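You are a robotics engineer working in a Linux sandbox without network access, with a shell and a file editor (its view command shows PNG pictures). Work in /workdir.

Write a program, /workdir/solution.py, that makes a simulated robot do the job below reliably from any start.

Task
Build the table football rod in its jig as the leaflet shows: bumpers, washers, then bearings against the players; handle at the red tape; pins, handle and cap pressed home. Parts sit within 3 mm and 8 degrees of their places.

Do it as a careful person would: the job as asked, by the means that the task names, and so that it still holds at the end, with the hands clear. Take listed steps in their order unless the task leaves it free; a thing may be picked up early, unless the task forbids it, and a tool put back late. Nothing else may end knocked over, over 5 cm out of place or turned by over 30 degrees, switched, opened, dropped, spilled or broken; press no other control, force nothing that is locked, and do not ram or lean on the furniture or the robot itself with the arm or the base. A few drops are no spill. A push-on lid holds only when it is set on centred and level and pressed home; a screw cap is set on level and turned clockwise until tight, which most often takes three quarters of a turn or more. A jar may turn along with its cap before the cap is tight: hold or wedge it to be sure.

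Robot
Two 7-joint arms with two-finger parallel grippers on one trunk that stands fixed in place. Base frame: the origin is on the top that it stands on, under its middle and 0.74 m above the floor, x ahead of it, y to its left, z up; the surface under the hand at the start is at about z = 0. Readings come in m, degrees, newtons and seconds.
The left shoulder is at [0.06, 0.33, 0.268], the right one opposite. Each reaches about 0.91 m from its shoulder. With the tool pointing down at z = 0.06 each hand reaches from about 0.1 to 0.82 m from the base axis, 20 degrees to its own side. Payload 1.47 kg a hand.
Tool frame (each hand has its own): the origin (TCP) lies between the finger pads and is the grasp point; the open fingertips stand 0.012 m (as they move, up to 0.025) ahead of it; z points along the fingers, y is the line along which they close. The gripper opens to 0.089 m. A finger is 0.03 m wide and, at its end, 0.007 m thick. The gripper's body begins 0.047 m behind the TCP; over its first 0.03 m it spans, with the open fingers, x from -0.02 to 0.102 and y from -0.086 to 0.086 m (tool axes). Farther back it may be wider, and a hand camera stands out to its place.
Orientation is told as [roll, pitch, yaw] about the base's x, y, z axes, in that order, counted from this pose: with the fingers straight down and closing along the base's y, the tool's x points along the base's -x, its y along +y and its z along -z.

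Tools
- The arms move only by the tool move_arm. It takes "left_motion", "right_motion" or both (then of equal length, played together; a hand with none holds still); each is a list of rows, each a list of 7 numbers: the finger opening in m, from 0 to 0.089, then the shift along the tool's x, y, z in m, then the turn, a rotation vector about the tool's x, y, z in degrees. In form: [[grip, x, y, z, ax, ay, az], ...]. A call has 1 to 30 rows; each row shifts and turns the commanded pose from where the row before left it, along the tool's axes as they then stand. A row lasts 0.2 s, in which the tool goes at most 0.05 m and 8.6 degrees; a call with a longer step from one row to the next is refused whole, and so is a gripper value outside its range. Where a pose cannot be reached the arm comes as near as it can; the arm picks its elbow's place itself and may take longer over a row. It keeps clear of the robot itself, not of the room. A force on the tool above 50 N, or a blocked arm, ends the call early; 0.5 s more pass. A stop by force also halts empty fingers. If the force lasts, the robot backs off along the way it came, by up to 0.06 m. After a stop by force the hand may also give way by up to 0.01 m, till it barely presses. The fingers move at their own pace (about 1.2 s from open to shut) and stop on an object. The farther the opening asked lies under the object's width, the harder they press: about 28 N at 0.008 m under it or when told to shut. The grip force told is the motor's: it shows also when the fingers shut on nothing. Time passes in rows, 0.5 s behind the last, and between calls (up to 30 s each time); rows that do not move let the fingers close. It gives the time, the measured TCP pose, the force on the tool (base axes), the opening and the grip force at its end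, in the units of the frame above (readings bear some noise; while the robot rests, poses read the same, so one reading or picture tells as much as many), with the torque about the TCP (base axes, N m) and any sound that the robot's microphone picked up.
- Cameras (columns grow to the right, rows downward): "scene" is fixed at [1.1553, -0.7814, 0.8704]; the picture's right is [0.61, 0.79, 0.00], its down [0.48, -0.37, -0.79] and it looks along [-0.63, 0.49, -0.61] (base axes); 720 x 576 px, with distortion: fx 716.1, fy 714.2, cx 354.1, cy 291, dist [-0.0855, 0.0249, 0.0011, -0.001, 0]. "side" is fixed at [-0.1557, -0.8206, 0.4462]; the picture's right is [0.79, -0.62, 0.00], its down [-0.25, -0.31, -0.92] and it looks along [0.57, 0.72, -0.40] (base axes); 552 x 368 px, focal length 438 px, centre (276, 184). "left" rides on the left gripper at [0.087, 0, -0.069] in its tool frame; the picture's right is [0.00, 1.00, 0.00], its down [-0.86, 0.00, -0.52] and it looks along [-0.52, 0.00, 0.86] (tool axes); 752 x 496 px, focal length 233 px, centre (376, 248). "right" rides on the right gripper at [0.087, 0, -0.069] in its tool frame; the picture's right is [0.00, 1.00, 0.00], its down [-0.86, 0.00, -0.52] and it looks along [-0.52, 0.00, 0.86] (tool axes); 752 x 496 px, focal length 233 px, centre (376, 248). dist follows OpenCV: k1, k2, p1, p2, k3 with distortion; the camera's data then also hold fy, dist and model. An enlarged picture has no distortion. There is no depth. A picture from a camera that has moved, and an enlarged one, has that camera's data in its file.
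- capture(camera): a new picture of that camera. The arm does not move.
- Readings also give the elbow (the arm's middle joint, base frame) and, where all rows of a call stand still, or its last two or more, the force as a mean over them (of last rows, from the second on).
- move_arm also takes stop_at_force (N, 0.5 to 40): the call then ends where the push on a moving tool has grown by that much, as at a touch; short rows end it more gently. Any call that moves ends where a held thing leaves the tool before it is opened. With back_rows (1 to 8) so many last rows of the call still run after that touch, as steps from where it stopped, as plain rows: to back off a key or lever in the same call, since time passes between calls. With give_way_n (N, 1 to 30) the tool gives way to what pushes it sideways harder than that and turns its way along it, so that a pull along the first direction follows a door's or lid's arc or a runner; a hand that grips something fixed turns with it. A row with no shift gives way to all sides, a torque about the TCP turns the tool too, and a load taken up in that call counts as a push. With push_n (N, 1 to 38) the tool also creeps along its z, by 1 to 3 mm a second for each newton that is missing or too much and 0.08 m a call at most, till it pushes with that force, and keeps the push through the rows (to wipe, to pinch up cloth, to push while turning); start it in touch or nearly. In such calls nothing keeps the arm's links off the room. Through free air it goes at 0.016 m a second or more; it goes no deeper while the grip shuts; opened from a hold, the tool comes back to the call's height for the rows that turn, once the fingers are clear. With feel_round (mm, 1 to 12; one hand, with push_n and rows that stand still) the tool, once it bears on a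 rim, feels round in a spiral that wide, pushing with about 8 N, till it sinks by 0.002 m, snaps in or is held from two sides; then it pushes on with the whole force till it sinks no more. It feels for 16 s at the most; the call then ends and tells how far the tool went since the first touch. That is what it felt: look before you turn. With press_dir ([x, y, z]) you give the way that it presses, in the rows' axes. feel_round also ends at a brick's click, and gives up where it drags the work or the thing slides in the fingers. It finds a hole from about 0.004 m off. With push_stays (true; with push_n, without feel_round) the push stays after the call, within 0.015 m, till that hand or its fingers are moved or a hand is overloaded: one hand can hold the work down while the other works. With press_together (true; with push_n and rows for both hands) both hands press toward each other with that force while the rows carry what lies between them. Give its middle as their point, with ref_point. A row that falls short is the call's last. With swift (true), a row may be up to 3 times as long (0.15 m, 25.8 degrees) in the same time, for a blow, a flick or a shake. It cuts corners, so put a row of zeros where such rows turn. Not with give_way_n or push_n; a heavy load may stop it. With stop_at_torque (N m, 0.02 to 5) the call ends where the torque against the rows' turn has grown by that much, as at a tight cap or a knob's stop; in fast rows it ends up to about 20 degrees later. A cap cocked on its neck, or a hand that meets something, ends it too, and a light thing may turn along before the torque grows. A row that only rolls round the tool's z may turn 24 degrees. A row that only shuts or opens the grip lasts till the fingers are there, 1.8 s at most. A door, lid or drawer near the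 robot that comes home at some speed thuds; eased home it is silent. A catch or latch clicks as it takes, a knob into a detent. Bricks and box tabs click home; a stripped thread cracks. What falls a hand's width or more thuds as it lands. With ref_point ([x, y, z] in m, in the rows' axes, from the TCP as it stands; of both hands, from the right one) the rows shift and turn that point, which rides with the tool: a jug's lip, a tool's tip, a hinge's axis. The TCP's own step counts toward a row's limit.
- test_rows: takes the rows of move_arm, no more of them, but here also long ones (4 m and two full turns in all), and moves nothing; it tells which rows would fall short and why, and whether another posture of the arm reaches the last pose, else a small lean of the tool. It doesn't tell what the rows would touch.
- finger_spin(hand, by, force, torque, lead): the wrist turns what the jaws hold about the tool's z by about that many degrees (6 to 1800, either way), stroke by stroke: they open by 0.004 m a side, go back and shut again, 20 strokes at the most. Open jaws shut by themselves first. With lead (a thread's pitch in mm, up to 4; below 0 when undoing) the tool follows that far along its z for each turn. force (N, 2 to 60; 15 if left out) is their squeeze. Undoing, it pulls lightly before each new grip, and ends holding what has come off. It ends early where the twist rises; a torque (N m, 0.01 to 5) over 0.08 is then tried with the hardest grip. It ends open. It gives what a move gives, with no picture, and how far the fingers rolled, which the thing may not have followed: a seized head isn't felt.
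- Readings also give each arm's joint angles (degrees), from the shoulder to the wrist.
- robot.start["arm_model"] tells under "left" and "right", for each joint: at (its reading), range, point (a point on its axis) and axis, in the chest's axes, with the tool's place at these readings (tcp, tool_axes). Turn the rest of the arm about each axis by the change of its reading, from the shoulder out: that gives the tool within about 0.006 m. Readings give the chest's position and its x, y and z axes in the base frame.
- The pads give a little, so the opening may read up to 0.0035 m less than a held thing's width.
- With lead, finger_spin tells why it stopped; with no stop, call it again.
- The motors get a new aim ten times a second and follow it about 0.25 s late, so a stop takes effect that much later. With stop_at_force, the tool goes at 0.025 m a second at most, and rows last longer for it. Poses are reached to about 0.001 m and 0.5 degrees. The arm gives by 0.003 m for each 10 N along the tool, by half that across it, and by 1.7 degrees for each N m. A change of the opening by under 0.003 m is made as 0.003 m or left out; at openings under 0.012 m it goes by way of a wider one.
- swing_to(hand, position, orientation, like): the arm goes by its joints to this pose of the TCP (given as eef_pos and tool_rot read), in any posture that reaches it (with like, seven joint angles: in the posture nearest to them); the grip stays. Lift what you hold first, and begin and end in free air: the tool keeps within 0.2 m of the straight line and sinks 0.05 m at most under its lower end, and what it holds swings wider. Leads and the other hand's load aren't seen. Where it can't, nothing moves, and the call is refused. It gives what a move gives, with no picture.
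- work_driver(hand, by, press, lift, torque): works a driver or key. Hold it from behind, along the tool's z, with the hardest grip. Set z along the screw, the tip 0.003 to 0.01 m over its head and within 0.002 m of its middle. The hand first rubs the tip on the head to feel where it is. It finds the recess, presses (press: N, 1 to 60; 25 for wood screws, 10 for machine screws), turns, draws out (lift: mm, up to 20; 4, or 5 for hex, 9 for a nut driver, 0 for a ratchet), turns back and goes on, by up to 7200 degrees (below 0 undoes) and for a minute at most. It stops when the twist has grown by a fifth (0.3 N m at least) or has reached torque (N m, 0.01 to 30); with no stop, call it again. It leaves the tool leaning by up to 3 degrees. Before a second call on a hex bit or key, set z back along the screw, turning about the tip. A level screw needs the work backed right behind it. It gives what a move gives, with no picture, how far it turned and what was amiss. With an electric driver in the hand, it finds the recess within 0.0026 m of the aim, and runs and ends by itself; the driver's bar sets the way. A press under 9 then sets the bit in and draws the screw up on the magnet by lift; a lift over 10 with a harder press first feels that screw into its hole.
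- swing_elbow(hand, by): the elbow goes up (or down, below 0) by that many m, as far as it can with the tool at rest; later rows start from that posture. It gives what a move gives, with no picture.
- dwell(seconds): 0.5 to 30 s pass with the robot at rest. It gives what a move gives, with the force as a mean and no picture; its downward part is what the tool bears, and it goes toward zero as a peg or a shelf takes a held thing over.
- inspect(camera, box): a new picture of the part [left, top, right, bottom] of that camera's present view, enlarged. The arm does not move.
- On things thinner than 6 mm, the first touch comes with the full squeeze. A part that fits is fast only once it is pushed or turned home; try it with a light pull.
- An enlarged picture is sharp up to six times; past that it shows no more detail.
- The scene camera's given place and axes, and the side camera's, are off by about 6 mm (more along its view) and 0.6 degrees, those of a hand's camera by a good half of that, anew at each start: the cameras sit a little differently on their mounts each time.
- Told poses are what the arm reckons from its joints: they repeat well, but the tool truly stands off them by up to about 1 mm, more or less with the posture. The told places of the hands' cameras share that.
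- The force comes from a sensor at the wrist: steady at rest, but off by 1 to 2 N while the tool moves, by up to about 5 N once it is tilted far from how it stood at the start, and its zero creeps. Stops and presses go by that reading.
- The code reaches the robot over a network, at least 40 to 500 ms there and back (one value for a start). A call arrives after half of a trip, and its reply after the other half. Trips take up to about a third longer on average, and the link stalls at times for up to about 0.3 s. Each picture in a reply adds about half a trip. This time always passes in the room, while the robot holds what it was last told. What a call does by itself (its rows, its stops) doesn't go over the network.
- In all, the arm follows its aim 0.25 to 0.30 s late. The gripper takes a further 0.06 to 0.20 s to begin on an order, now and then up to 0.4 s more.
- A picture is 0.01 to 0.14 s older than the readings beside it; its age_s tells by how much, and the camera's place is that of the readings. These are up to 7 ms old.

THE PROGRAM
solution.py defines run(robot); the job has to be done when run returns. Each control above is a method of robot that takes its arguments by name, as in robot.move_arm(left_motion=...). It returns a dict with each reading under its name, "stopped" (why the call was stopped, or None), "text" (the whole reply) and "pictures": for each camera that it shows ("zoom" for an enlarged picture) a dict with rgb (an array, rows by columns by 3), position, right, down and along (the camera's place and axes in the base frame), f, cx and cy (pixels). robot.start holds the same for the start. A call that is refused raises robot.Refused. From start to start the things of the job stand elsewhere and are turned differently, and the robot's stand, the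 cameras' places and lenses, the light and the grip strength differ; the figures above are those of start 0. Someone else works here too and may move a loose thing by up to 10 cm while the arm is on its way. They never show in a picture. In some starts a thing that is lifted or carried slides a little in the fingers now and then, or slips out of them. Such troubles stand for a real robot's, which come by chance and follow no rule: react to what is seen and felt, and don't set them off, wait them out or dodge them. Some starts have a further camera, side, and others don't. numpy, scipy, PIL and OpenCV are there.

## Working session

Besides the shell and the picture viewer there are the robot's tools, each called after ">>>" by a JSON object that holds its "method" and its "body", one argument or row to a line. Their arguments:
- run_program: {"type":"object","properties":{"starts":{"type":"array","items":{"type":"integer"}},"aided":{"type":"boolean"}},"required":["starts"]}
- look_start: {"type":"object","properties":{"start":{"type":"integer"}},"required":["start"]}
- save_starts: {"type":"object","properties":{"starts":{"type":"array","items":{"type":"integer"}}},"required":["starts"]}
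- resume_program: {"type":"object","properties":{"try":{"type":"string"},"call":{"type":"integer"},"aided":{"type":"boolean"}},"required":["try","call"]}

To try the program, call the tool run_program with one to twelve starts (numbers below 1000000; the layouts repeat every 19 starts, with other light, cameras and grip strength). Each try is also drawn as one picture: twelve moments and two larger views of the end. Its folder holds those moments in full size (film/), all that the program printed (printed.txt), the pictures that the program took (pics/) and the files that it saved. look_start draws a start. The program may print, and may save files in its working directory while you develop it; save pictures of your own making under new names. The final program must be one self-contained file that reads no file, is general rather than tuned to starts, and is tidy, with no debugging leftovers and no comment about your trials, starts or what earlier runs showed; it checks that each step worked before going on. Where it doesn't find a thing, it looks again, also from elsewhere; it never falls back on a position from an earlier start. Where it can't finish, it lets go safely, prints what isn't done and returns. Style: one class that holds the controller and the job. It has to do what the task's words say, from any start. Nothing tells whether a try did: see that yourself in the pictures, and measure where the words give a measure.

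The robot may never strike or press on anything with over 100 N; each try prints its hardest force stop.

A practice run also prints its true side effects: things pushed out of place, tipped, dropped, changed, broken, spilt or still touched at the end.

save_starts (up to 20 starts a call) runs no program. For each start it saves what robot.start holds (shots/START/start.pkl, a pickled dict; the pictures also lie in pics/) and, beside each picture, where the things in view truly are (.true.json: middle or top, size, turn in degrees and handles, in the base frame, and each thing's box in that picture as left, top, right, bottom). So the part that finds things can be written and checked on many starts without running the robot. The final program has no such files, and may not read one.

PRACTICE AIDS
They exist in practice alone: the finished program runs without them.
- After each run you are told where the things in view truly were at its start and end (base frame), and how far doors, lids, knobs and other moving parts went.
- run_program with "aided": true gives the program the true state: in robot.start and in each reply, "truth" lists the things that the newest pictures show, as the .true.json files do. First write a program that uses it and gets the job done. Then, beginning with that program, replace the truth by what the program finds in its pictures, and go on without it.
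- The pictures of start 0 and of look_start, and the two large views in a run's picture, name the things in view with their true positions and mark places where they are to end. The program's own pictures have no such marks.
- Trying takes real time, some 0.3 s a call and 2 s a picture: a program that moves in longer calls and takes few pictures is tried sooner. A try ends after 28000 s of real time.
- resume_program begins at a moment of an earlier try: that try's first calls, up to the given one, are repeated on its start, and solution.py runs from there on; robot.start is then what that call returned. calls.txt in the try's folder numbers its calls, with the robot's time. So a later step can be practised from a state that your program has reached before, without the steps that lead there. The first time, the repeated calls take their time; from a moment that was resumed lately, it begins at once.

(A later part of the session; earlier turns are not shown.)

```bash
cd /workdir && cat src/f_job.py
```

```text
    # ------------------------------------------------------------------ players, rod and chests

    def station(self, index, height):
        """The pose over one of the jig's three pockets."""
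        return self.all_of("jig")[0].pose @ frame([0.0, STATIONS[index] * MM, height])

    def fitted_at(self, kind, index):
        return min((thing for thing in self.all_of(kind) if thing.fitted),
                   key=lambda thing: np.linalg.norm(spot(thing.pose) - spot(self.station(index, ROD_HEIGHT))))

    def sits(self, hand, thing, goal):
        """Whether a thing that the hand has just let go of is seen to sit at its goal."""
        thing.pose = goal
        if not self.confirm(hand, thing, (2, 2, 0.5, 1.5, 1.5, 2), 0.0045):
            return False
        thing.fitted = not apart(thing.pose, goal, 0.0028, 6.0)
        return thing.fitted

    def fit_player(self, index):
        goal = self.station(index, PLAYER_FLOOR)
        hand, player, _ = self.fetch("player", goal[None])
        self.carry(hand, shifted(goal, Z * HOVER))
        for aside, ahead in PECKS[:5]:
            self.bring(hand, goal @ frame(np.array([-ahead, aside, 9.0]) * MM))
            if 0.0025 < self.feel_down(hand, goal) < 0.007:
                self.play({hand: self.still(hand, 2)}, push_n=6.0, feel_round=3.0, press_dir=(-self.aim[hand][2, :3]).tolist())
            if spot(self.held_pose(hand))[2] < PLAYER_FLOOR + 0.0018:
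                self.release(hand, 0.052)
                return self.sits(hand, player, goal)
            self.shift(hand, Z * 0.006)
            if self.look_in_hand(hand) is None:
                break
        self.shift(hand, Z * HOVER)
        self.put_aside(hand)
        return False

    def groove_line(self, rod):
        """The rod's pose in the players' grooves, with its holes up and over theirs."""
        points = np.array([spot(self.fitted_at("player", index).pose) for index in range(3)])
        along = (points[2] - points[0]) * np.sign((points[2] - points[0]) @ axis(rod.pose, 0))
        return frame([*points.mean(0)[:2], ROD_HEIGHT], turn(Z, heading(along)))

    def make_room(self):
        """Moves a loose part aside that the players or the rod would shut in. Returns True when there is none left."""
        rod = self.all_of("rod")[0]
        movers = [(player, self.station(index, PLAYER_FLOOR)) for index, player in enumerate(self.all_of("player"))
                  if not player.fitted] + [(rod, self.station(1, ROD_HEIGHT) @ frame(axes=turn(Z, 90.0)))]
        for thing in self.all_of("chest") + self.all_of("pin"):
            if abs(placed(inverse(self.station(1, 0.0)), spot(thing.pose))[0]) > 0.16:
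                continue
            ways, resting = self.grasps(thing), [(mover, mover.pose) for mover, _ in movers]
            marks = []
            for state in (movers, resting):
                for mover, pose in state:
                    mover.pose = pose
                marks.append(self.marks(thing, ways, [thing.pose], 0.005).max(initial=-1.0))
            later, now = marks
            if later < min(0.4, 0.8 * now) and now > 0:
                plan = self.plan(thing, *self.goals(thing.kind, 1), aside=True)
                if plan.mark > 0:
                    if self.pick(plan.hand, thing, plan.way):
                        self.put_down(plan.hand, plan.goal)
                    return False
        return True

    def clear_ends(self):
        """Pushes the dish a little aside if its ball stands where the parts have to pass onto the rod."""
        line = inverse(self.groove_line(self.all_of("rod")[0]))

        def intrusion(point):
            along, aside, _ = placed(line, point)
            return min(0.05 - abs(aside), ROD_END + (0.064 if along > 0 else 0.135) - abs(along))

        for dish in self.all_of("dish"):
            if intrusion(spot(dish.pose)) > -0.008:
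                for view in self.overlook(spot(dish.pose), 0.19, 0.13):
                    self.measure(view, dish, (4, 4, 0, 0, 0, 8), (0.0, -12.0, 12.0))
            if intrusion(spot(dish.pose)) > 0.0:
                pushes = [turn(Z, yaw) @ axis(dish.pose, 0) * way for yaw in range(0, 360, 90)
                          for way in np.arange(0.008, 0.037, 0.004)]
                pushes.sort(key=lambda push: 5 * max(intrusion(spot(dish.pose) + push), -0.002) + np.linalg.norm(push))
                for push in pushes:
                    if intrusion(spot(dish.pose) + push) < intrusion(spot(dish.pose)) and self.can_slide(dish, push):
                        plan = self.plan_shove(dish, push)
                        if plan.mark > 0:
                            self.shove(dish, plan)
                            break
        return True

    def rod_grasps(self, rod, goal):
        """A grasp for each hand that suits the rod's place and its goal."""
        options = {}
        for hand in HANDS:
            end, ways = SIDE[hand] * np.sign(axis(rod.pose, 0)[1]), []
            for along, side, roll in product(np.arange(0.06, 0.39, 0.015), (0.0, 180.0), (0.0, -20.0, 20.0)):
                axes = attitude(side, 0.0, roll)
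                pose = frame(X * end * along - axes[:, 2] * (tip_reach(0.015) - 0.007), axes)
                demerit = abs(roll) / 150 + abs(along - 0.24) + 0.15 * (axes[0, 0] * end < 0)
                ways.append(SimpleNamespace(pose=pose, width=0.015, along=along, demerit=demerit))
            marks = self.marks(rod, ways, [rod.pose, goal], 0.014)[HANDS.index(hand)].min(0)
            options[hand] = list(zip(marks, ways))
        pairs = [(min(left[0], right[0]) + 0.1 * (left[0] + right[0]), left[1].pose, right[1].pose)
                 for left in options["left"] for right in options["right"] if left[1].along + right[1].along > 0.3]
        mark, *grasps = max(pairs, key=lambda pair: pair[0])
        if mark <= 0:
            raise Trouble("the rod is out of reach")
        return dict(zip(HANDS, grasps))

    def measure_rod(self, rod, points):
        """Corrects the rod's place along its axis and its roll by its tape and holes."""
        views = []
        for point in points:
            for view in self.overlook(point, 0.17, 0.13, (90.0, 270.0), (15.0, 0.0, 30.0)):
                views.append(view)
                for player in self.all_of("player"):
                    if np.linalg.norm(spot(player.pose) - point) < 0.03:
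                        self.measure(view, player, (1.5, 1.5, 0.2, 0.5, 0.5, 1.5), reach=0.003)
        if rod.fitted:
            line = self.groove_line(rod)
            rod.pose = shifted(line, axis(line, 0) * ((spot(rod.pose) - spot(line)) @ axis(line, 0)))
        results = []
        for roll, slide in product((0.0, -20.0, 20.0), (0.0, -0.004, 0.004)):
            pose = rod.pose @ frame(X * slide, turn(X, roll))
            scenery = self.pieces([rod]) + [(pose, part) for part in DRAWINGS["rod"] if part.solid]
            spread = (3, 0.2, 0.2, 10, 0, 0.05) if rod.fitted else (3, 0.7, 0.2, 10, 0, 0.1)
            results.append(fit(views, "markings", pose, spread, scenery, level_axes(pose)))
        pose, mark = max(results, key=lambda result: result[1])
        if mark > FAIR:
            rod.pose = pose
        return mark > FAIR

    def lay_rod(self):
        rod = self.all_of("rod")[0]
        if not rod.fitted and not self.measure_rod(rod, placed(rod.pose, [X * -0.355, X * -0.17, X * 0.17])):
            self.find_again(rod)
            return False
        goal = self.groove_line(rod)
        grasps = self.rod_grasps(rod, goal)
        for hand in HANDS:
            self.park(hand)
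        self.grip_both(0.029)
        for hand in HANDS:
            self.travel(hand, shifted(rod.pose @ grasps[hand], Z * HOVER))
        for hand in HANDS:
            self.settle(hand, shifted(rod.pose @ grasps[hand], Z * 0.02))
            self.shift(hand, -Z * 0.02, step=0.005, stop_at_force=6.0)
            self.settle(hand, rod.pose @ grasps[hand])
        self.grip_both(0.007)
        self.held = {hand: (rod, grasps[hand]) for hand in HANDS}
        height = ROD_HEIGHT + (0.008 if rod.fitted else 0.034)
        self.shift_both(Z * (height - spot(rod.pose)[2]), step=0.01)
        self.move_all({hand: shifted(goal, Z * (height - ROD_HEIGHT)) @ grasps[hand] for hand in HANDS}, step=0.015)
        self.shift_both(Z * (ROD_HEIGHT + 0.008 - height), step=0.01, rest=2)
        for _ in range(3):
            self.shift_both(np.mean([spot(goal) - spot(self.held_pose(hand)) for hand in HANDS], 0) * [0.6, 0.6, 0.0])
        self.shift_both(-Z * 0.010, step=0.001, rest=1, stop_at_force=3.0)
        self.held = {hand: None for hand in HANDS}
        self.grip_both(0.029)
        self.shift_both(Z * HOVER)
        rod.pose, rod.fitted = goal, True
        if not self.measure_rod(rod, [spot(self.station(index, ROD_HEIGHT)) for index in (2, 1, 0)]):
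            return False
        goal = self.groove_line(rod)
        return not apart(rod.pose, goal, 0.0008, 5.0)

    def hole(self, index):
        """The place of the rod's hole at a station, on its axis."""
        rod = self.all_of("rod")[0]
        if not rod.fitted:
            return spot(self.station(index, ROD_HEIGHT))
        holes = placed(rod.pose, np.outer(STATIONS, X) * MM)
        return holes[np.linalg.norm(holes - spot(self.station(index, ROD_HEIGHT)), axis=1).argmin()]

    def goals(self, kind, index):
        """The poses in which a chest or a pin is held at a station, and the things that it may touch there."""
        if kind == "chest":
            goal = frame([*self.hole(index)[:2], ROD_HEIGHT], self.station(index, 0.0)[:3, :3])
            return goal[None], self.all_of("rod") + self.all_of("player")
        upright = turn(Z, np.arange(0.0, 360.0, 15.0)) @ turn(Y, 90.0)
        return frame([*self.hole(index)[:2], CHEST_TOP + 0.028], upright), ()

    def fit_chest(self, index):
        """The chest comes down on the player's neck, clear of the shorts, and from there slides in between."""
        hand, chest, goal = self.fetch("chest", *self.goals("chest", index))
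        self.carry(hand, shifted(goal, Z * HOVER))
        for toward_head in (0.0015, 0.003, 0.0008):
            self.bring(hand, goal @ frame([toward_head, 0.0, 0.014]))
            above = self.feel_down(hand, goal)
            for toward_feet in (0.0002, 0.001, 0.002):
                if 0.0025 < above < 0.0078:
                    off = spot(goal @ frame(-X * toward_feet)) - spot(self.held_pose(hand))
                    self.shift(hand, off * [1, 1, 0] + Z * 0.0005, rest=1)
                    above = self.feel_down(hand, goal, 4.0)
            if above <= 0.0025:
                self.release(hand, 0.04)
                return self.sits(hand, chest, goal)
            self.shift(hand, Z * 0.006)
        self.shift(hand, Z * HOVER)
        self.put_aside(hand)
        return False

    # ------------------------------------------------------------------ pins

    def set_pin(self, index):
        """Takes a pin and starts it in the holes of a chest and the rod. Returns it, or None if it did not go in."""
        chest = self.fitted_at("chest", index)
        hand, pin, goal = self.fetch("pin", *self.goals("pin", index))
        self.carry(hand, self.held_pose(hand))
        height = CHEST_TOP + DRAWINGS["pin"][1].high[0]
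        ahead = unit(axis(goal @ self.held[hand][1], 2) * [1, 1, 0])
        along = axis(self.all_of("rod")[0].pose, 0)

        def depth():
            return height - spot(self.held_pose(hand))[2]

        for forward, sideways in PECKS[:5]:
            over = frame([*spot(chest.pose)[:2], height + 0.04], goal[:3, :3])
            view = self.carry(hand, over, spot(chest.pose) + Z * 0.014)
            self.measure(view, chest, (1.5, 3, 0.3, 0.5, 0.5, 1.0), reach=0.012)
            touching = frame([*placed(chest.pose, Z * 0.014)[:2], height], goal[:3, :3])
            self.bring(hand, shifted(touching, Z * 0.006 + (ahead * forward + np.cross(Z, ahead) * sideways) * MM))
            self.feel_down(hand, shifted(touching, -Z * 0.012))
            for slide in (0.0, 0.0012, -0.0012, 0.0024, -0.0024):
                if 0.004 < depth() < 0.008:
                    self.shift(hand, Z * 0.002)
                    self.shift(hand, along * (slide + (self.hole(index) - spot(self.held_pose(hand))) @ along), step=0.003)
                    self.feel_down(hand, shifted(touching, -Z * 0.012))
            if depth() >= 0.008:
                self.shift(hand, -Z * (0.018 - depth()), step=0.001, stop_at_force=10.0)
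                self.release(hand, 0.024, -axis(self.aim[hand], 2) * 0.04)
                self.shift(hand, Z * 0.05)
                pin.pose = frame(spot(pin.pose), goal[:3, :3])
                return pin
            self.shift(hand, Z * (depth() + 0.02), step=0.005)
        self.put_aside(hand)
        return None

    def press_pin(self, pin, force):
        """Presses on a pin's head with the shut fingers. Returns the hand, and how proud the pin stays."""
        home = frame([*spot(pin.pose)[:2], CHEST_TOP + 0.004], pin.pose[:3, :3])
        tools = frame(spot(home) + Z * (0.004 + tip_reach(0.0)), np.array([attitude(yaw) for yaw in range(0, 360, 45)]))
        hand, tool, _ = self.handiest([tools, shifted(tools, Z * HOVER)], 0.0, [pin])
        self.park(OTHER[hand])
        self.set_grip(hand, 0.0)
        self.travel(hand, shifted(tool, Z * HOVER))
        self.settle(hand, shifted(tool, Z * (spot(pin.pose)[2] - spot(home)[2] + 0.012)))
        self.move(hand, shifted(tool, Z * 0.003), step=0.002, rest=2, stop_at_force=4.0)
        proud = self.press({hand: tool}, {hand: -Z}, force)[hand]
        pin.pose = shifted(home, Z * proud)
        self.shift(hand, Z * (HOVER - 0.01))
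        return hand, proud

    def fit_pin(self, index):
        """Starts a pin, unless one stands in this chest already, and presses it home."""
        standing = [pin for pin in self.all_of("pin") if np.linalg.norm(spot(pin.pose) - self.hole(index)) < 0.045
                    and axis(pin.pose, 0)[2] < -0.9]
        pin = standing[0] if standing else self.set_pin(index)
        if pin is None:
            return False
        snaps = self.snaps
        hand, proud = self.press_pin(pin, PRESS)
        self.set_grip(hand, 0.04)
        if proud < -0.003:
            self.find_again(pin)
            return False
        pin.fitted = self.confirm(hand, pin, (2, 2, 0.3, 0, 0, 0), 0.006) and (self.snaps > snaps or proud < 0.0015)
        return pin.fitted

    # ------------------------------------------------------------------ parts that go over the rod's ends

    def on_rod(self, end, distance):
        """The pose on the rod's axis at a distance toward an end, with x inward and z up."""
        rod = self.all_of("rod")[0].pose
        return frame(placed(rod, X * end * distance), turn(Z, heading(-end * axis(rod, 0))))

    def along_rod(self, end, pose):
        return end * placed(inverse(self.all_of("rod")[0].pose), spot(pose))[0]

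    def thread(self, kind, end):
        """Takes a part and sets it onto an end of the rod. Returns the part, or None if it did not go on."""
        rod, half = self.all_of("rod")[0], half_length(kind)
        rolls = frame(axes=turn(X, np.append(np.arange(0.0, 360.0, 30.0), [-15.0, 15.0])))
        before = rod.pose
        hand, thing, goal = self.fetch(kind, self.on_rod(end, ROD_END + half + 0.004) @ rolls, [rod])
        view = self.carry(hand, shifted(goal, Z * HOVER), placed(rod.pose, X * end * (ROD_END - 0.03)))
        self.measure_end(view, rod)
        goal = rod.pose @ inverse(before) @ goal
        inward = axis(self.on_rod(end, 0.0), 0)
        self.bring(hand, shifted(goal, Z * 0.025 - inward * 0.004))

        def depth():
            return ROD_END + half - self.along_rod(end, self.held_pose(hand))

        for up, aside in PECKS:
            self.bring(hand, shifted(goal, (np.cross(Z, inward) * aside + Z * up) * MM))
            self.shift(hand, inward * 0.016, step=0.001, stop_at_force=6.0)
            if depth() > 0.007:
                break
            self.shift(hand, -inward * (depth() + 0.004), step=0.004)
        entered = depth() > 0.007
        if not entered or self.look_in_hand(hand) is None:
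            self.shift(hand, -inward * (depth() + 0.008), step=0.004)
            self.shift(hand, Z * HOVER)
            self.put_aside(hand)
            if not entered and kind in ("cap", "handle"):
                thing.pose = thing.pose @ END_FOR_END
            return None
        self.shift(hand, inward * (THREAD[kind] - depth()), step=0.003, stop_at_force=6.0)
        self.release(hand, self.width(hand) + 0.012)
        thing.pose, thing.fitted = self.on_rod(end, self.along_rod(end, thing.pose)), True
        return thing if self.confirm(hand, thing, ON_ROD) else None

    def measure_end(self, view, rod):
        """Corrects the rod's pose, within the play of the pockets, by the bright band on one of its ends."""
        pose, mark = fit([view], "gleam", rod.pose, (0, 0.5, 0, 0, 0, 0.25), self.in_the_way(rod), level_axes(rod.pose), 0.004)
        if mark > FAIR:
            rod.pose = pose

    def push_home(self, things, ends, force):
        """Pushes the parts at the rod's two ends onto their seats with the fingers' edges, both at once so that
        the rod stays put. Returns how far short of their seats they stay together."""
        opening, depth = (0.0, 0.014) if force == PRESS else (0.021, 0.009)
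        forks = np.array([frame(axes=turn(X, roll)) @ frame(Z * (tip_reach(opening) - depth), attitude(yaw))
                          for roll in (0.0, -10.0, 10.0, -18.0, 18.0) for yaw in (0.0, 180.0)])
        starts, goals, ways = {}, {}, {}
        for hand, thing in things.items():
            reach = half_length(thing.kind) + FINGER_EDGE
            first, last = self.along_rod(ends[hand], thing.pose) + reach + 0.008, SEATS[thing.kind] + reach
            stages = [self.on_rod(ends[hand], distance) @ forks for distance in np.linspace(first, last + 0.008, 5)]
            starts[hand] = self.handiest(stages, opening, [thing] + self.all_of("rod"), [hand])[1]
            ways[hand] = axis(self.on_rod(ends[hand], 0.0), 0)
            goals[hand] = shifted(starts[hand], ways[hand] * (first - last))
        self.grip_both(opening)
        for hand in sorted(HANDS, key=lambda hand: SIDE[hand] * spot(self.pose(hand))[1]):
            back = -axis(starts[hand], 2)
            self.travel(hand, shifted(starts[hand], back * HOVER))
            self.settle(hand, shifted(starts[hand], back * 0.03))
            self.move(hand, starts[hand], step=0.005, stop_at_force=4.0)
            self.settle(hand, starts[hand])
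        self.move_all({hand: shifted(goals[hand], -ways[hand] * 0.004) for hand in HANDS}, step=0.01, rest=2, stop_at_force=5.0)
        short = self.press(goals, ways, force, 2)
        self.move_all({hand: shifted(self.aim[hand], -axis(goals[hand], 2) * HOVER) for hand in HANDS})
        for hand, thing in things.items():
            thing.pose = self.on_rod(ends[hand], SEATS[thing.kind] + max(short[hand], 0.0))
        return sum(short.values())

    def threaded(self, kind, end):
        return next((thing for thing in self.all_of(kind) if thing.fitted and self.along_rod(end, thing.pose) > 0), None)

    def fit_pair(self, at_tape, opposite):
        """Sets a part onto each end of the rod, unless it is on already, and pushes both home."""
        things, ends = {}, {}
        for kind, end in ((at_tape, -1), (opposite, 1)):
            hand = HANDS[int(end * axis(self.all_of("rod")[0].pose, 0)[1] < 0)]
            things[hand], ends[hand] = self.threaded(kind, end) or self.thread(kind, end), end
            if things[hand] is None:
                return False
        short = self.push_home(things, ends, PRESS if at_tape == "handle" else 4.0)
        self.grip_both(0.05)
        return all([self.confirm(hand, thing, ON_ROD) for hand, thing in things.items()]) and short < 0.0025

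    def check_bearings(self):
        """Whether the bearings have stayed against the players. If not, they and the ends are pushed home again."""
        gap = 0.0
        for end in (-1, 1):
            bearing = self.threaded("bearing", end)
            if bearing is None or not self.confirm(self.visit(spot(bearing.pose), 0.17), bearing, ON_ROD):
                raise Trouble("a bearing has come off the rod")
            gap += self.along_rod(end, bearing.pose) - SEATS["bearing"]
        if gap > 0.003:
            self.fit_pair("bearing", "bearing")
            self.fit_pair("handle", "cap")
        return gap <= 0.003

    # ------------------------------------------------------------------ the job

    def steps(self):
        """The leaflet's steps: what each is called, its method and the method's arguments."""
        steps = [("room for the players", self.make_room)]
        steps += [(f"player {index + 1}", self.fit_player, index) for index in range(3)]
        steps += [("room at the ends", self.clear_ends), ("room for the rod", self.make_room), ("rod", self.lay_rod)]
        steps += [(f"chest {index + 1}", self.fit_chest, index) for index in range(3)]
        steps += [(f"pin {index + 1}", self.fit_pin, index) for index in range(3)]
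        steps += [(kind + "s", self.fit_pair, kind, kind) for kind in ("bumper", "washer", "bearing")]
        return steps + [("handle and cap", self.fit_pair, "handle", "cap"), ("last look", self.check_bearings)]

    def insist(self, name, step, *arguments):
        """Does a step, and does it again where its check fails, an arm is blocked or its part gets lost."""
        for _ in range(8):
            try:
                for hand in filter(self.held.get, HANDS):
                    self.put_aside(hand)
                if step(*arguments):
                    return
            except Blocked:
                if all(self.held.values()):
                    self.let_go()
            except Lost as lost:
                self.let_go()
                self.find_again(lost.args[0])
        raise Trouble(f"{name} did not pass its check")

    def let_go(self):
        """Sets down what the hands hold and lifts them clear."""
        for hand in HANDS:
            if self.held[hand]:
                self.shift(hand, -Z * spot(self.pose(hand))[2], step=0.005, stop_at_force=3.0)
        for hand in HANDS:
            if self.held[hand] or spot(self.pose(hand))[2] < 0.12:
                self.release(hand, min(MAX_OPENING, self.width(hand) + 0.014))

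    def build(self):
        steps = self.steps()
        try:
            self.take_stock()
            while steps:
                self.insist(*steps[0])
                steps.pop(0)
            if self.snaps < PUSH_FITS:
                print(f"All parts are on their seats and pressed, but {self.snaps} of {PUSH_FITS} push fits were heard to snap.")
        except (Trouble, Lost, Blocked, self.robot.Refused) as trouble:
            print(f"Stopped: {trouble}. Not done: " + ", ".join(step[0] for step in steps))
            self.let_go()
        for hand in HANDS:
            self.park(hand)
```

```bash
cd /workdir && cat src/b_sight.py; cat dev.py dev_a.py dev_r.py off.py t16.py t17.py
```

```text
def tone(rgb):
    """Brightness and two hues on a log scale, on which light and colour cast only add a constant."""
    mix = np.array([[0.2, 1.0, 0.0], [0.2, -1.0, 1.0], [0.2, 0.0, -1.0]], np.float32)
    return np.log(np.asarray(rgb, np.float32) + 10.0) @ mix


TONES = {name: tone(rgb) for name, rgb in COLOURS.items()}
MAIN_COLOURS = ["table", "wood", "yellow", "white", "black", "blue", "grey", "red"]
CELL = 0.002


def likeness(seen, expected):
    """1 where a contrast is the expected one, 0 where there is none, below 0 where it is opposite."""
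    return 2.0 * (seen * expected).sum(-1) / ((seen ** 2).sum(-1) + (expected ** 2).sum(-1) + 1e-6)


def sample(image, pixels):
    flat = pixels.reshape(pixels.shape[0], -1, 2).astype(np.float32)
    values = cv2.remap(image, flat[..., 0], flat[..., 1], cv2.INTER_LINEAR, borderMode=cv2.BORDER_REPLICATE)
    return values.reshape(*pixels.shape[:-1], -1)


def depth_of(view, points):
    return (points - spot(view.pose)) @ axis(view.pose, 2)


def in_view(view, points, margin=2.0):
    pixels = project(view, points)
    return ((pixels > margin) & (pixels < view.size - margin)).all(-1) & (depth_of(view, points) > 0.02)


def first_hits(view, pixels, solids):
    """Which of the solids, pairs of a pose and a piece, each line of sight meets first; -1 for none."""
    rays, eye = sight(view, pixels), spot(view.pose)
    rays /= np.linalg.norm(rays, axis=1, keepdims=True)
    nearest, owner = np.full(len(rays), np.inf), np.full(len(rays), -1)
    for index, (pose, part) in enumerate(solids):
        middle = placed(pose, (part.low + part.high) / 2) - eye
        close = np.flatnonzero(middle @ middle - (rays @ middle) ** 2 < ((part.high - part.low) ** 2).sum() / 4)
        if len(close):
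            normals = part.planes[:, :3] @ pose[:3, :3].T
            slopes = rays[close] @ normals.T + 1e-12
            ways = (normals @ (spot(pose) - eye) - part.planes[:, 3]) / slopes
            enter = np.where(slopes < 0, ways, 0.0).max(1)
            hit = (enter < np.where(slopes > 0, ways, np.inf).min(1)) & (enter < nearest[close])
            nearest[close[hit]], owner[close[hit]] = enter[hit], index
    return owner


def outline(view, kind, pose, scenery=()):
    """The edges that a thing shows in a view: points in its frame, outward normals in the picture,
    pixels to the metre, and the contrasts across them for each ground that may lie behind."""
    pieces = DRAWINGS[kind]
    spacing = np.clip(np.linalg.norm(pieces[0].high - pieces[0].low) / 40, 0.0008, 0.005)
    points, normals, owners = [np.zeros((0, 3))], [np.zeros((0, 2))], [np.zeros(0, int)]
    for index, part in enumerate(pieces):
        corners = placed(pose, part.corners)
        if depth_of(view, corners).min() < 0.02:
            continue
        pixels = project(view, corners)
        ring = cv2.convexHull(pixels.astype(np.float32), returnPoints=False)[:, 0]
        after = np.roll(ring, -1)
        sides = pixels[after] - pixels[ring]
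        lengths = np.linalg.norm(sides, axis=1) + 1e-9
        ends = np.cumsum(lengths)
        count = max(12, int(ends[-1] * depth_of(view, corners).mean() / view.f / spacing))
        along = (np.arange(count) + 0.5) * ends[-1] / count
        side = np.searchsorted(ends, along)
        share = ((ends[side] - along) / lengths[side])[:, None]
        points.append(part.corners[ring[side]] * share + part.corners[after[side]] * (1 - share))
        normals.append(sides[side][:, ::-1] * [1, -1] / lengths[side, None])
        owners.append(np.full(count, index))
    points, normals, owners = map(np.concatenate, (points, normals, owners))
    shown = in_view(view, placed(pose, points))
    points, normals, owners = points[shown], normals[shown], owners[shown]
    pixels = project(view, placed(pose, points))
    scale = view.f / depth_of(view, placed(pose, points))
    solids = [(pose, part) for part in pieces] + list(scenery) + view.hidden
    step = normals * scale[:, None] * 0.0004
    inner, outer = first_hits(view, np.concatenate([pixels - step, pixels + step]), solids).reshape(2, -1)
    tones = np.array([TONES[part.colour] for _, part in solids] + [TONES["table"]])
    ground = np.where((outer < 0)[:, None], TONES["wood"], tones[outer])
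    contrasts = tones[owners][:, None] - np.stack([tones[outer], ground], 1)
    kept = (inner == owners) & (outer < len(solids) - len(view.hidden)) & (np.linalg.norm(contrasts[:, 0], axis=1) > 0.2)
    return SimpleNamespace(points=points[kept], normals=normals[kept], scale=scale[kept], contrasts=contrasts[kept],
                           share=kept.sum() / max(1, kept.sum() + (~shown).sum()))


def agreement(image, edges, pixels, across):
    """How well the picture shows the edges' contrasts at pixels, given as edges by trials by 2."""
    step = (edges.normals * np.maximum(1.2, across * edges.scale)[:, None])[:, None]
    seen = sample(image, pixels - step) - sample(image, pixels + step)
    return likeness(seen[:, :, None], edges.contrasts[:, None]).max(2)


def search(view, kind, poses, reach, scenery=(), plane=(X, Y)):
    """The best match among poses that are each shifted within a plane by up to a reach, and its score."""
    step = max(0.0015, reach / 8)
    line = np.arange(-reach, reach + 1e-6, step)
    shifts = np.stack(np.meshgrid(line, line), -1).reshape(-1, 2)
    best = poses[0], -1.0
    for pose in poses:
        edges = outline(view, kind, pose, scenery)
        if len(edges.points) >= 10:
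            points = placed(pose, edges.points)
            pixels = project(view, points)
            slopes = np.stack([project(view, points + way * 0.001) - pixels for way in plane], 1) / 0.001
            scores = agreement(view.tones, edges, pixels[:, None] + shifts @ slopes, step).mean(0)
            scores *= min(1.0, edges.share + 0.3)
            if scores.max() > best[1]:
                best = shifted(pose, shifts[scores.argmax()] @ np.array(plane)), float(scores.max())
    return best


def trace(view, edges, pose, reach):
    """Where the picture shows each edge, within a reach of its place, and how surely."""
    offsets = np.linspace(-reach, reach, 25)
    pixels = project(view, placed(pose, edges.points))[:, None] + (
        edges.normals * edges.scale[:, None])[:, None] * offsets[:, None]
    step = (edges.normals * np.maximum(0.8, 0.00025 * edges.scale)[:, None])[:, None]
    slope = np.linalg.norm(sample(view.smooth, pixels - step) - sample(view.smooth, pixels + step), axis=2)
    sure = np.maximum(agreement(view.tones, edges, pixels, 0.0008), 0.0)
    merit = np.sqrt(slope) * sure ** 2 * np.exp(-0.3 * (offsets / reach) ** 2)
    near = np.abs(offsets - offsets[merit.argmax(1)][:, None]) <= np.maximum(0.0005, 1.5 / edges.scale)[:, None]
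    weights = near * slope ** 4 + 1e-9
    weights /= weights.sum(1, keepdims=True)
    return (pixels * weights[..., None]).sum(1), (sure * weights).sum(1)


def fit(views, kind, pose, spread, scenery=(), axes=np.eye(3), reach=0.003):
    """Fits a thing's pose to its edges in some views; returns the pose and a mark from 0 to 1.

    The spread tells how far it may be off along and about the axes, in mm and degrees."""
    sigma = np.array(spread, float) * ([MM] * 3 + [np.pi / 180] * 3)
    pivot = frame(spot(pose), axes)
    values = np.zeros(6)

    def moved(values):
        return pivot @ twist(values * sigma) @ inverse(pivot) @ pose

    def misses(trial, found):
        return np.concatenate([((project(view, placed(trial, edges.points)) - pixels) * edges.normals).sum(1)
                               / edges.scale for view, edges, pixels, _ in found])

    for width in np.geomspace(reach, 0.0012, 3 if reach < 0.005 else 5):
        found = [(view, outline(view, kind, moved(values), scenery)) for view in views]
        found = [(view, edges, *trace(view, edges, moved(values), width)) for view, edges in found if len(edges.points)]
        if sum(len(edges.points) for _, edges, _, _ in found) < 10:
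            return pose, 0.0
        sure = np.concatenate([row[3] for row in found])
        for _ in range(4):
            miss = misses(moved(values), found)
            slopes = np.column_stack([(misses(moved(values + 0.01 * step), found) - miss) / 0.01 if free else 0 * miss
                                      for step, free in zip(np.eye(6), sigma)])
            weights = sure ** 2 / (1.0 + (miss / (width / 3)) ** 2) * 12.0 / len(miss) / 0.0003 ** 2
            values -= np.linalg.solve(slopes.T * weights @ slopes + np.eye(6), slopes.T @ (weights * miss) + values)
    loose = 0.0005 + 0.5 / np.concatenate([edges.scale for _, edges, _, _ in found])
    return moved(values), float(np.mean(sure / (1.0 + (misses(moved(values), found) / loose) ** 4)))


def level_grid(height):
    """Points of a level plane over all that the arms reach."""
    grid = np.stack(np.meshgrid(np.arange(0.0, 0.72, CELL), np.arange(-0.72, 0.72, CELL), indexing="ij"), -1)
    return np.dstack([grid, np.full(grid.shape[:2], height)])


def colour_names(view):
    """Which of the main colours each pixel of a wide view has, judged beside the table's."""
    points = level_grid(0.0)[30:250:3, 90:-90:3].reshape(-1, 3)
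    shown = np.append(project(view, points[in_view(view, points)]), [view.centre], 0)
    seen = sample(view.smooth, shown[None])[0]
    darker = seen[np.argsort(seen.sum(1))[len(seen) // 10:len(seen) * 6 // 10 + 1]]
    gain = np.median(darker, 0) * 1.06 / COLOURS["table"]
    palette = tone(np.minimum(gain * [COLOURS[name] for name in MAIN_COLOURS], 255.0))
    return np.argmin([((view.tones - entry) ** 2).sum(2) for entry in palette], 0)


def mosaic(views, colours, height):
    """How surely each point of a level plane shows one of some colours."""
    grid = level_grid(height)
    total, weights = np.zeros(grid.shape[:2]), np.full(grid.shape[:2], 0.002)
    for view in views:
        if view.names is None:
            view.names = colour_names(view)
        rays = grid - spot(view.pose)
        weight = in_view(view, grid) * (rays[..., 2] ** 2 / (rays ** 2).sum(-1)) ** 2
        total += weight * sample(np.float32(np.isin(MAIN_COLOURS, colours))[view.names], project(view, grid))[..., 0]
        weights += weight
    return total / weights


def table_top(views):
    """Which points of the level grid lie over the table."""
    shown = cv2.morphologyEx(np.uint8(mosaic(views, ["table"], 0.0) > 0.5), cv2.MORPH_OPEN, np.ones((9, 9)))
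    _, labels, stats, _ = cv2.connectedComponentsWithStats(shown)
    large = np.flatnonzero(stats[:, cv2.CC_STAT_AREA] * CELL ** 2 > 0.02)[1:]
    return cv2.fillConvexPoly(np.zeros_like(shown), cv2.convexHull(cv2.findNonZero(np.uint8(np.isin(labels, large)))), 1) > 0


def patches(views, colours, size, height, area):
    """Places on a level plane that show a patch of these colours and this size, the clearest first."""
    inner = np.round(np.array(size[::-1]) / CELL / 2).astype(int) * 2 + 1
    outer = inner + 2 * max(3, inner.min() // 4)
    shown = mosaic(views, colours, height) * area
    middle = cv2.blur(shown, inner.tolist())
    border = (cv2.blur(shown, outer.tolist()) * outer.prod() - middle * inner.prod()) / (outer.prod() - inner.prod())
    score = cv2.GaussianBlur(middle - border * (1.0 if min(size) < 0.04 else 0.5), (0, 0), 0.7)
    peaks = (score >= cv2.dilate(score, np.ones(np.maximum(inner[::-1], 7)))) & (score > 0.05)
    return level_grid(height)[peaks][np.argsort(-score[peaks])]


def finger_pieces(opening):
    """The fingers as they hide things from the hand's own camera."""
    half, tip = opening / 2 / MM, tip_reach(opening) / MM
    return [block("black", x, (sign * near, sign * far), z) for sign in (-1, 1) for x, near, far, z in (
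        (15.5, half - 0.3, half + 7.5, (tip - 40, tip + 0.5)), (10, half, half + 14.5, (tip - 44, tip - 7)),
        (17, half + 1, half + 30, (tip - 70, tip - 34)))]


def make_view(picture, pose, hidden, hand=None):
    smooth = cv2.GaussianBlur(picture["rgb"], (0, 0), 0.9).astype(np.float32)
    return SimpleNamespace(smooth=smooth, tones=tone(smooth), f=picture["f"], pose=pose, hidden=hidden,
                           hand=hand, names=None,
                           centre=np.array([picture["cx"], picture["cy"]]) - 0.5,
                           size=np.array(smooth.shape[1::-1], float))


import pickle, os, sys, time, traceback
np.set_printoptions(precision=4,suppress=True,linewidth=160)
class Proxy:
    def __init__(s,robot,start):
        s.r=robot; s.start=start; s.f=open('log.txt','a'); s.n=0; s.Refused=robot.Refused; s.truth={}; s.pics=[]
    def log(s,*a): print(*a,file=s.f,flush=True)
    def __getattr__(s,name):
        fn=getattr(s.r,name)
        def call(**k):
            s.n+=1
            try: r=fn(**k)
            except s.r.Refused as e:
                s.log(s.n,name,'REFUSED',e); raise
            if 'truth' in r: s.truth=r['truth']
            who='<'.join(f.name for f in traceback.extract_stack()[-2:-7:-1] if f.name not in('run','<module>'))
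            if name=='inspect': s.log(s.n,'inspect',k['camera'],who); return r
            if 'time' not in r: return r
            hs=[h for h in HANDS if k.get('hand')==h or h+'_motion' in k] or HANDS
            opt={a:b for a,b in k.items() if a not in('left_motion','right_motion','hand','position','orientation','like')}
            s.log(s.n,'%.0fs'%r['time'],who,opt or '',*['%s p%s r%s F%s w%.1f/%.0f'%(h[0].upper(),np.round(np.array(r[h+'_eef_pos'])*1e3,1).tolist(),r[h+'_tool_rot'],r[h+'_contact_force'],r[h+'_grip_width']*1e3,r[h+'_grasp_force']) for h in hs],
                  ('q%s'%np.round(r[hs[0]+'_joint angles']).astype(int).tolist() if name=='swing_to' else ''), 'STOP '+str(r['stopped'])[:150] if r['stopped'] else '',
                  ' | '.join(l[:260] for l in r['text'].split('\n') if not l.startswith(('left_','right_','chest','time')) and l.strip() and 'joints allow' not in l and 'stops so far' not in l and (not r['stopped'] or 'heard' in l)))
            return r
        return call
def dump(b,name):
    d={k:v for k,v in b.__dict__.items() if k!='robot' and not callable(v)}
    pickle.dump((b.robot.start,d,b.robot.n),open(name+'.pkl','wb')); b.robot.log('CHECKPOINT',name,b.robot.n)
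def restore(cls,robot,path):
    start,d,n=pickle.load(open(path,'rb')); b=cls.__new__(cls); b.snaps=0; b.setbacks=[]; b.__dict__.update(d); b.robot=Proxy(robot,start); b.robot.n=n; return b
# dev: records pictures, fits and steps
_mv,_fit=make_view,fit
PEEK=();TRU=()
REC=SimpleNamespace(n=0,b=None,quiet=0)
def make_view(picture,pose,hidden,hand=None):
    v=_mv(picture,pose,hidden,hand); v.rgb=picture['rgb']; return v
def fit(views,kind,pose,spread,scenery=(),axes=np.eye(3),reach=0.003):
    p,m=_fit(views,kind,pose,spread,scenery,axes,reach)
    if not REC.quiet and kind!='screw':
        d=inverse(frame(spot(pose),axes))@p@inverse(pose)@frame(spot(pose),axes)
        REC.b.robot.log('   fit',kind,'v%s'%[v.n for v in views],'m%.2f'%m,(spot(p)*1e3).round(1).tolist(),'h%.1f'%heading(axis(p,0)),'d',(spot(d)*1e3).round(1).tolist(),Rotation.from_matrix(d[:3,:3]).as_rotvec(degrees=True).round(1).tolist())
        for v in views: pickle.dump((v.n,kind,pose,p,m,spread,[(a,b.colour,b.corners,b.solid) for a,b in scenery] if 0 else None),open('fits.pkl','ab'))
    return p,m
class Dev(RodBuilder):
    def enlarge(s,hand,box):
        REC.b=s; v=RodBuilder.enlarge(s,hand,box); s.count=v.n=getattr(s,'count',0)+1
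        pickle.dump(dict(rgb=cv2.imencode('.png',v.rgb)[1],f=v.f,centre=v.centre,pose=v.pose,hand=hand,tool=s.pose(hand),width=s.width(hand),things=[(t.name,t.kind,t.pose) for t in s.things],held={h:x and (x[0].name,x[1]) for h,x in s.held.items()}),open('v%03d.pkl'%v.n,'wb'))
        s.robot.log('   pic',v.n); return v
    def detect(s,views,kind,*a):
        REC.quiet=1; r=RodBuilder.detect(s,views,kind,*a); REC.quiet=0
        s.robot.log('  DETECT',kind,[((spot(p)*1e3).round().astype(int).tolist(),round(heading(axis(p,0))),round(m,2)) for m,p in r]); return r
    def look_in_hand(s,hand,toward=None):
        g=s.held[hand][1]; k=s.held[hand][0].kind; v=RodBuilder.look_in_hand(s,hand,toward); d=inverse(s.held[hand][1])@g
        s.robot.log('  INHAND',k,'ok' if v else 'SLID',(spot(inverse(s.held[hand][1]))-spot(inverse(g))).round(4)*1e3,round(angle_between(d,np.eye(4)),1)); return v
    def find_again(s,thing):
        was=spot(thing.pose); RodBuilder.find_again(s,thing); s.robot.log('  FOUND',thing.name,(was*1e3).round(),'->',(spot(thing.pose)*1e3).round(),'upright'*int(upright(thing.pose)))
    def plan(s,thing,*a,**k):
        p=RodBuilder.plan(s,thing,*a,**k)
        if not hasattr(p,'way'): return p
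        s.robot.log('  PLAN',thing.name,p.hand,'direct' if p.direct else 'via %s'%(spot(p.goal)*1e3).round(),'%.2f'%p.mark,'w%.0f dem%.2f'%(p.way.width*1e3,p.way.demerit)); return p
    def shove(s,thing,plan):
        s.robot.log('  SHOVE',thing.name,plan.hand,plan.opening,(plan.push*1e3).round(),'%.2f'%plan.mark); RodBuilder.shove(s,thing,plan)
    def peek(s,point,span=0.09,hand=None,cams=('scene','side')):
        for c in cams:
            P=s.robot.start['pictures'].get(c)
            if P is None: continue
            v=SimpleNamespace(f=P['f'],centre=np.array([P['cx'],P['cy']]),pose=told_pose(P)); m=project(v,point); h=max(P['rgb'].shape[1]/12,v.f*span/2/depth_of(v,point)); hh=np.array([h,h*.8])
            m=np.clip(m,hh,np.array(P['rgb'].shape[1::-1])-hh)
            im=s.robot.inspect(camera=c,box=[int(x) for x in (*(m-hh),*(m+hh))])['pictures']['zoom']['rgb']; cv2.imwrite('k%04d_%s.png'%(s.robot.n,c),im[...,::-1])
        if hand: im=s.snap(hand,point,0.06).rgb; cv2.imwrite('k%04d_%s.png'%(s.robot.n,hand),im[...,::-1])
    def feel_down(s,hand,goal,force=3.0):
        kind=s.held[hand][0].kind; r=RodBuilder.feel_down(s,hand,goal,force); s.robot.log('   above %.1f'%(r*1e3))
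        if kind in PEEK and spot(goal)[2]>0.04: s.peek(spot(goal)-Z*.018,hand=hand)
        return r
    def insist(s,name,step,*a):
        REC.b=s; dump(s,'ck_'+name.replace(' ','_'))
        if name==getattr(s,'until',None): raise SystemExit
        def logged(*a):
            try: r=step(*a)
            except (Lost,Blocked) as e: s.robot.log('STEP',name,type(e).__name__); print(name,type(e).__name__); raise
            s.robot.log('STEP',name,r,'snaps',s.snaps)
            if TRU: tru(s,*TRU)
            if not r: print(name,'again')
            return r
        RodBuilder.insist(s,name,logged,*a)
def fresh(robot,until=None):
    b=Dev(Proxy(robot,robot.start)); REC.b=b; b.until=until
    try: b.build()
    except SystemExit: pass
    dump(b,'end')
def again(robot,run,name,until=None,ck=None):
    b=restore(Dev,robot,glob.glob(f'/workdir/runs/{run}*/ck_{ck or name}.pkl')[0]); REC.b=b; b.until=until; b.take_stock=lambda:None
    if run=='020':
        for k in ('cap','handle'):
            t=b.all_of(k)[0]; p=t.pose; t.pose=LIES[k]; b.update(t,p)
    steps=b.steps(); names=[s[0].replace(' ','_') for s in steps]; b.steps=lambda: steps[names.index(name):]
    try: b.build()
    except SystemExit: pass
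    dump(b,'end')
import glob
def raw(robot,run,name,n=0):
    b=restore(Dev,robot,glob.glob(f'/workdir/runs/{run}*/ck_{name}.pkl')[0]); REC.b=b; b.state=robot.start; b.robot.n=n
    for h in HANDS: b.aim[h]=b.pose(h); b.held[h]=None; b.opening[h]=max(0.0,b.width(h))
    return b
def tru(b,*names):
    r=b.robot.r.capture(camera='scene'); t=r.get('truth'); t=t if isinstance(t,list) else [x for v in t.values() for x in (v if isinstance(v,list) else [v])]
    b.robot.log('TRUTH',*[(x['name'],x['centre'],x.get('yaw'),x.get('tilt')) for x in t if isinstance(x,dict) and any(n in x.get('name','') for n in names)])
def run(robot): fresh(robot)
# offline: a builder on a saved start
import glob,pickle,time,sys
for _f in sorted(glob.glob('/workdir/src/[a-y]_*.py')): _src=globals().get('_src','')+open(_f).read()
exec(compile(_src,'/workdir/solution.py','exec'))
np.set_printoptions(precision=4,suppress=True,linewidth=160)
def builder(s=0): return RodBuilder(SimpleNamespace(start=pickle.load(open(f'/workdir/shots/{s}/start.pkl','rb'))))
def ckpt(path,cls=None):
    start,d,n=pickle.load(open(path,'rb')); cls=cls or RodBuilder; b=cls.__new__(cls); b.setbacks=[]; b.__dict__.update(d); b.robot=SimpleNamespace(start=start); return b
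from PIL import Image
def overlay(view,items,size=None,crop=None):
    im=np.clip(view.smooth,0,255).astype(np.uint8).copy(); k=2; im=cv2.resize(im,None,fx=k,fy=k,interpolation=cv2.INTER_CUBIC); allp=[]
    for it in items:
        kind,pose=it[:2]; e=outline(view,kind,pose,it[2] if len(it)>2 else ())
        if not len(e.points): continue
        p=(project(view,placed(pose,e.points))+.5)*k-.5; allp.append(p)
        for q in p: cv2.circle(im,tuple(np.round(q*8).astype(int)),12,(0,255,0),-1,cv2.LINE_AA,3)
    if crop and allp:
        p=np.concatenate(allp); c=(p.min(0)+p.max(0))/2; r=(p.max(0)-p.min(0)).max()*crop/2+10
        im=cv2.warpAffine(im,np.array([[200/r,0,200-c[0]*200/r],[0,200/r,200-c[1]*200/r]]),(400,400),flags=cv2.INTER_AREA)
    return im
def sheet(ims,cols,w,name='m0',labels=None):
    h=int(max(i.shape[0]*w/i.shape[1] for i in ims)); M=np.zeros((h*((len(ims)+cols-1)//cols),w*cols,3),np.uint8)
    for j,i in enumerate(ims):
        i=cv2.resize(i,(w,int(i.shape[0]*w/i.shape[1])),interpolation=cv2.INTER_AREA)
        if labels: cv2.putText(i,str(labels[j]),(3,14),0,.45,(0,255,255),1,cv2.LINE_AA)
        M[h*(j//cols):h*(j//cols)+i.shape[0],w*(j%cols):w*(j%cols+1)]=i
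    Image.fromarray(M).save(f'/workdir/pics/{name}.png')
def unslim(d):
    v=make_view(dict(rgb=d['rgb'],f=d['f'],cx=d['centre'][0]+.5,cy=d['centre'][1]+.5),d['pose'],[(d['tool'],p) for p in finger_pieces(d['width'])],d['hand']); return v
def data(s):
    D=pickle.load(open(glob.glob(f'/workdir/runs/01[09]_start{s}/data.pkl')[0],'rb'))
    if 'tiles' in D:
        c=[t for t in D['truth'] if t['name']=='player rod'][0]['centre'][1]
        return [make_view(p,told_pose(p),[],h) for i,(h,p) in enumerate(D['tiles']) if i%3!=1],[make_view(p,told_pose(p),[],h) for h,p in D['cal']],c
    return [unslim(d) for d in D['survey']],[unslim(d) for d in D['cal']],D['c']
SETS=(1,6,16,105,106,111,20,14,4,37)
def vload(run,n):
    d=pickle.load(open(glob.glob(f'/workdir/runs/{run}*/v{n:03d}.pkl')[0],'rb')); d['rgb']=cv2.imdecode(d['rgb'],1); v=unslim(d); v.d=d; v.n=n; return v
def fits_of(run):
    out=[]; f=open(glob.glob(f'/workdir/runs/{run}*/fits.pkl')[0],'rb')
    while True:
        try: out.append(pickle.load(f))
        except EOFError: return out
def big(v,kind,pose,r=0.022,at=None,gamma=.6,cut=0,draw=True):
    c=placed(pose,extent(kind)[0] if at is None else at); m=project(v,c); R=v.f*r/depth_of(v,c); k=300/R
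    A=np.array([[k,0,300-m[0]*k],[0,k,300-m[1]*k]]); im=cv2.warpAffine(v.d['rgb'],A,(600,600),flags=cv2.INTER_CUBIC); im=(255*(im/255.)**gamma).astype(np.uint8)
    for part in DRAWINGS[kind]*draw:
        if depth_of(v,placed(pose,part.corners)).min()<.02: continue
        p=project(v,placed(pose,part.corners))@A[:,:2].T+A[:,2]; h=cv2.convexHull((p*16).astype(np.int32)); cv2.polylines(im,[h],True,(0,255,0),1,cv2.LINE_AA,4)
    return im[:,cut:600-cut]
exec(open('/workdir/t15.py').read().split('for run in')[0])
CASES=[('054_start229',220,-234),('054_start233',223,-283),('054_start233',303,106),('054_start237',380,-86),('053_start234',382,-113),('054_start249',239,-345),('054_start238',244,-344),('054_start232',329,-284),('054_start229',127,-230),('053_start234',290,-322)]
def case(i,islate=True):
    run,x,y=CASES[i]; b=ckpt(glob.glob(f'runs/{run}*/ck_room_for_the_players.pkl')[0]); b.setbacks=[]
    if islate: late(b)
    return b,min(b.all_of('pin'),key=lambda t:np.linalg.norm(spot(t.pose)[:2]*1e3-[x,y]))
def top(b,c,r=.13,n=400,extra=()):
    im=np.full((n,n,3),COLOURS['table'],np.uint8); f=lambda p:np.column_stack([-(p[:,1]-c[1]),-(p[:,0]-c[0])])*n/2/r+n/2
    for pose,part in sorted(b.walls+b.pieces(),key=lambda q:placed(q[0],q[1].corners)[:,2].max()):
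        h=cv2.convexHull((f(placed(pose,part.corners))*16).astype(np.int32)); cv2.fillConvexPoly(im,h,COLOURS[part.colour],cv2.LINE_AA,4); cv2.polylines(im,[h],True,(0,0,0),1,cv2.LINE_AA,4)
    for p in extra: cv2.circle(im,tuple(f(p[None])[0].astype(int)),2,(0,255,0),-1)
    return im
if __name__=='__main__':
    ims=[]
    for i in range(8):
        b,t=case(i); ims.append(top(b,spot(t.pose)))
    sheet(ims,4,380,labels=list(range(8)))
exec(open('/workdir/t16.py').read().split("if __name__")[0])
for i in map(int,sys.argv[1].split(',')):
  for l in (False,True):
    b,t=case(i,l); W=b.grasps(t); t0=time.time(); m=b.marks(t,W,[t.pose],.005)[:,0]; mm=m.max(0); w=np.array([x.width for x in W]); T=t.pose@W[mm.argmax()].pose
    print(i,'late' if l else 'early',len(W),' '.join('w%.0f %.2f'%(k*1e3,mm[w==k].max()) for k in np.unique(w)),HANDS[m.max(1).argmax()],axis(T,2).round(2),'%.0fs'%(time.time()-t0),flush=True)
```

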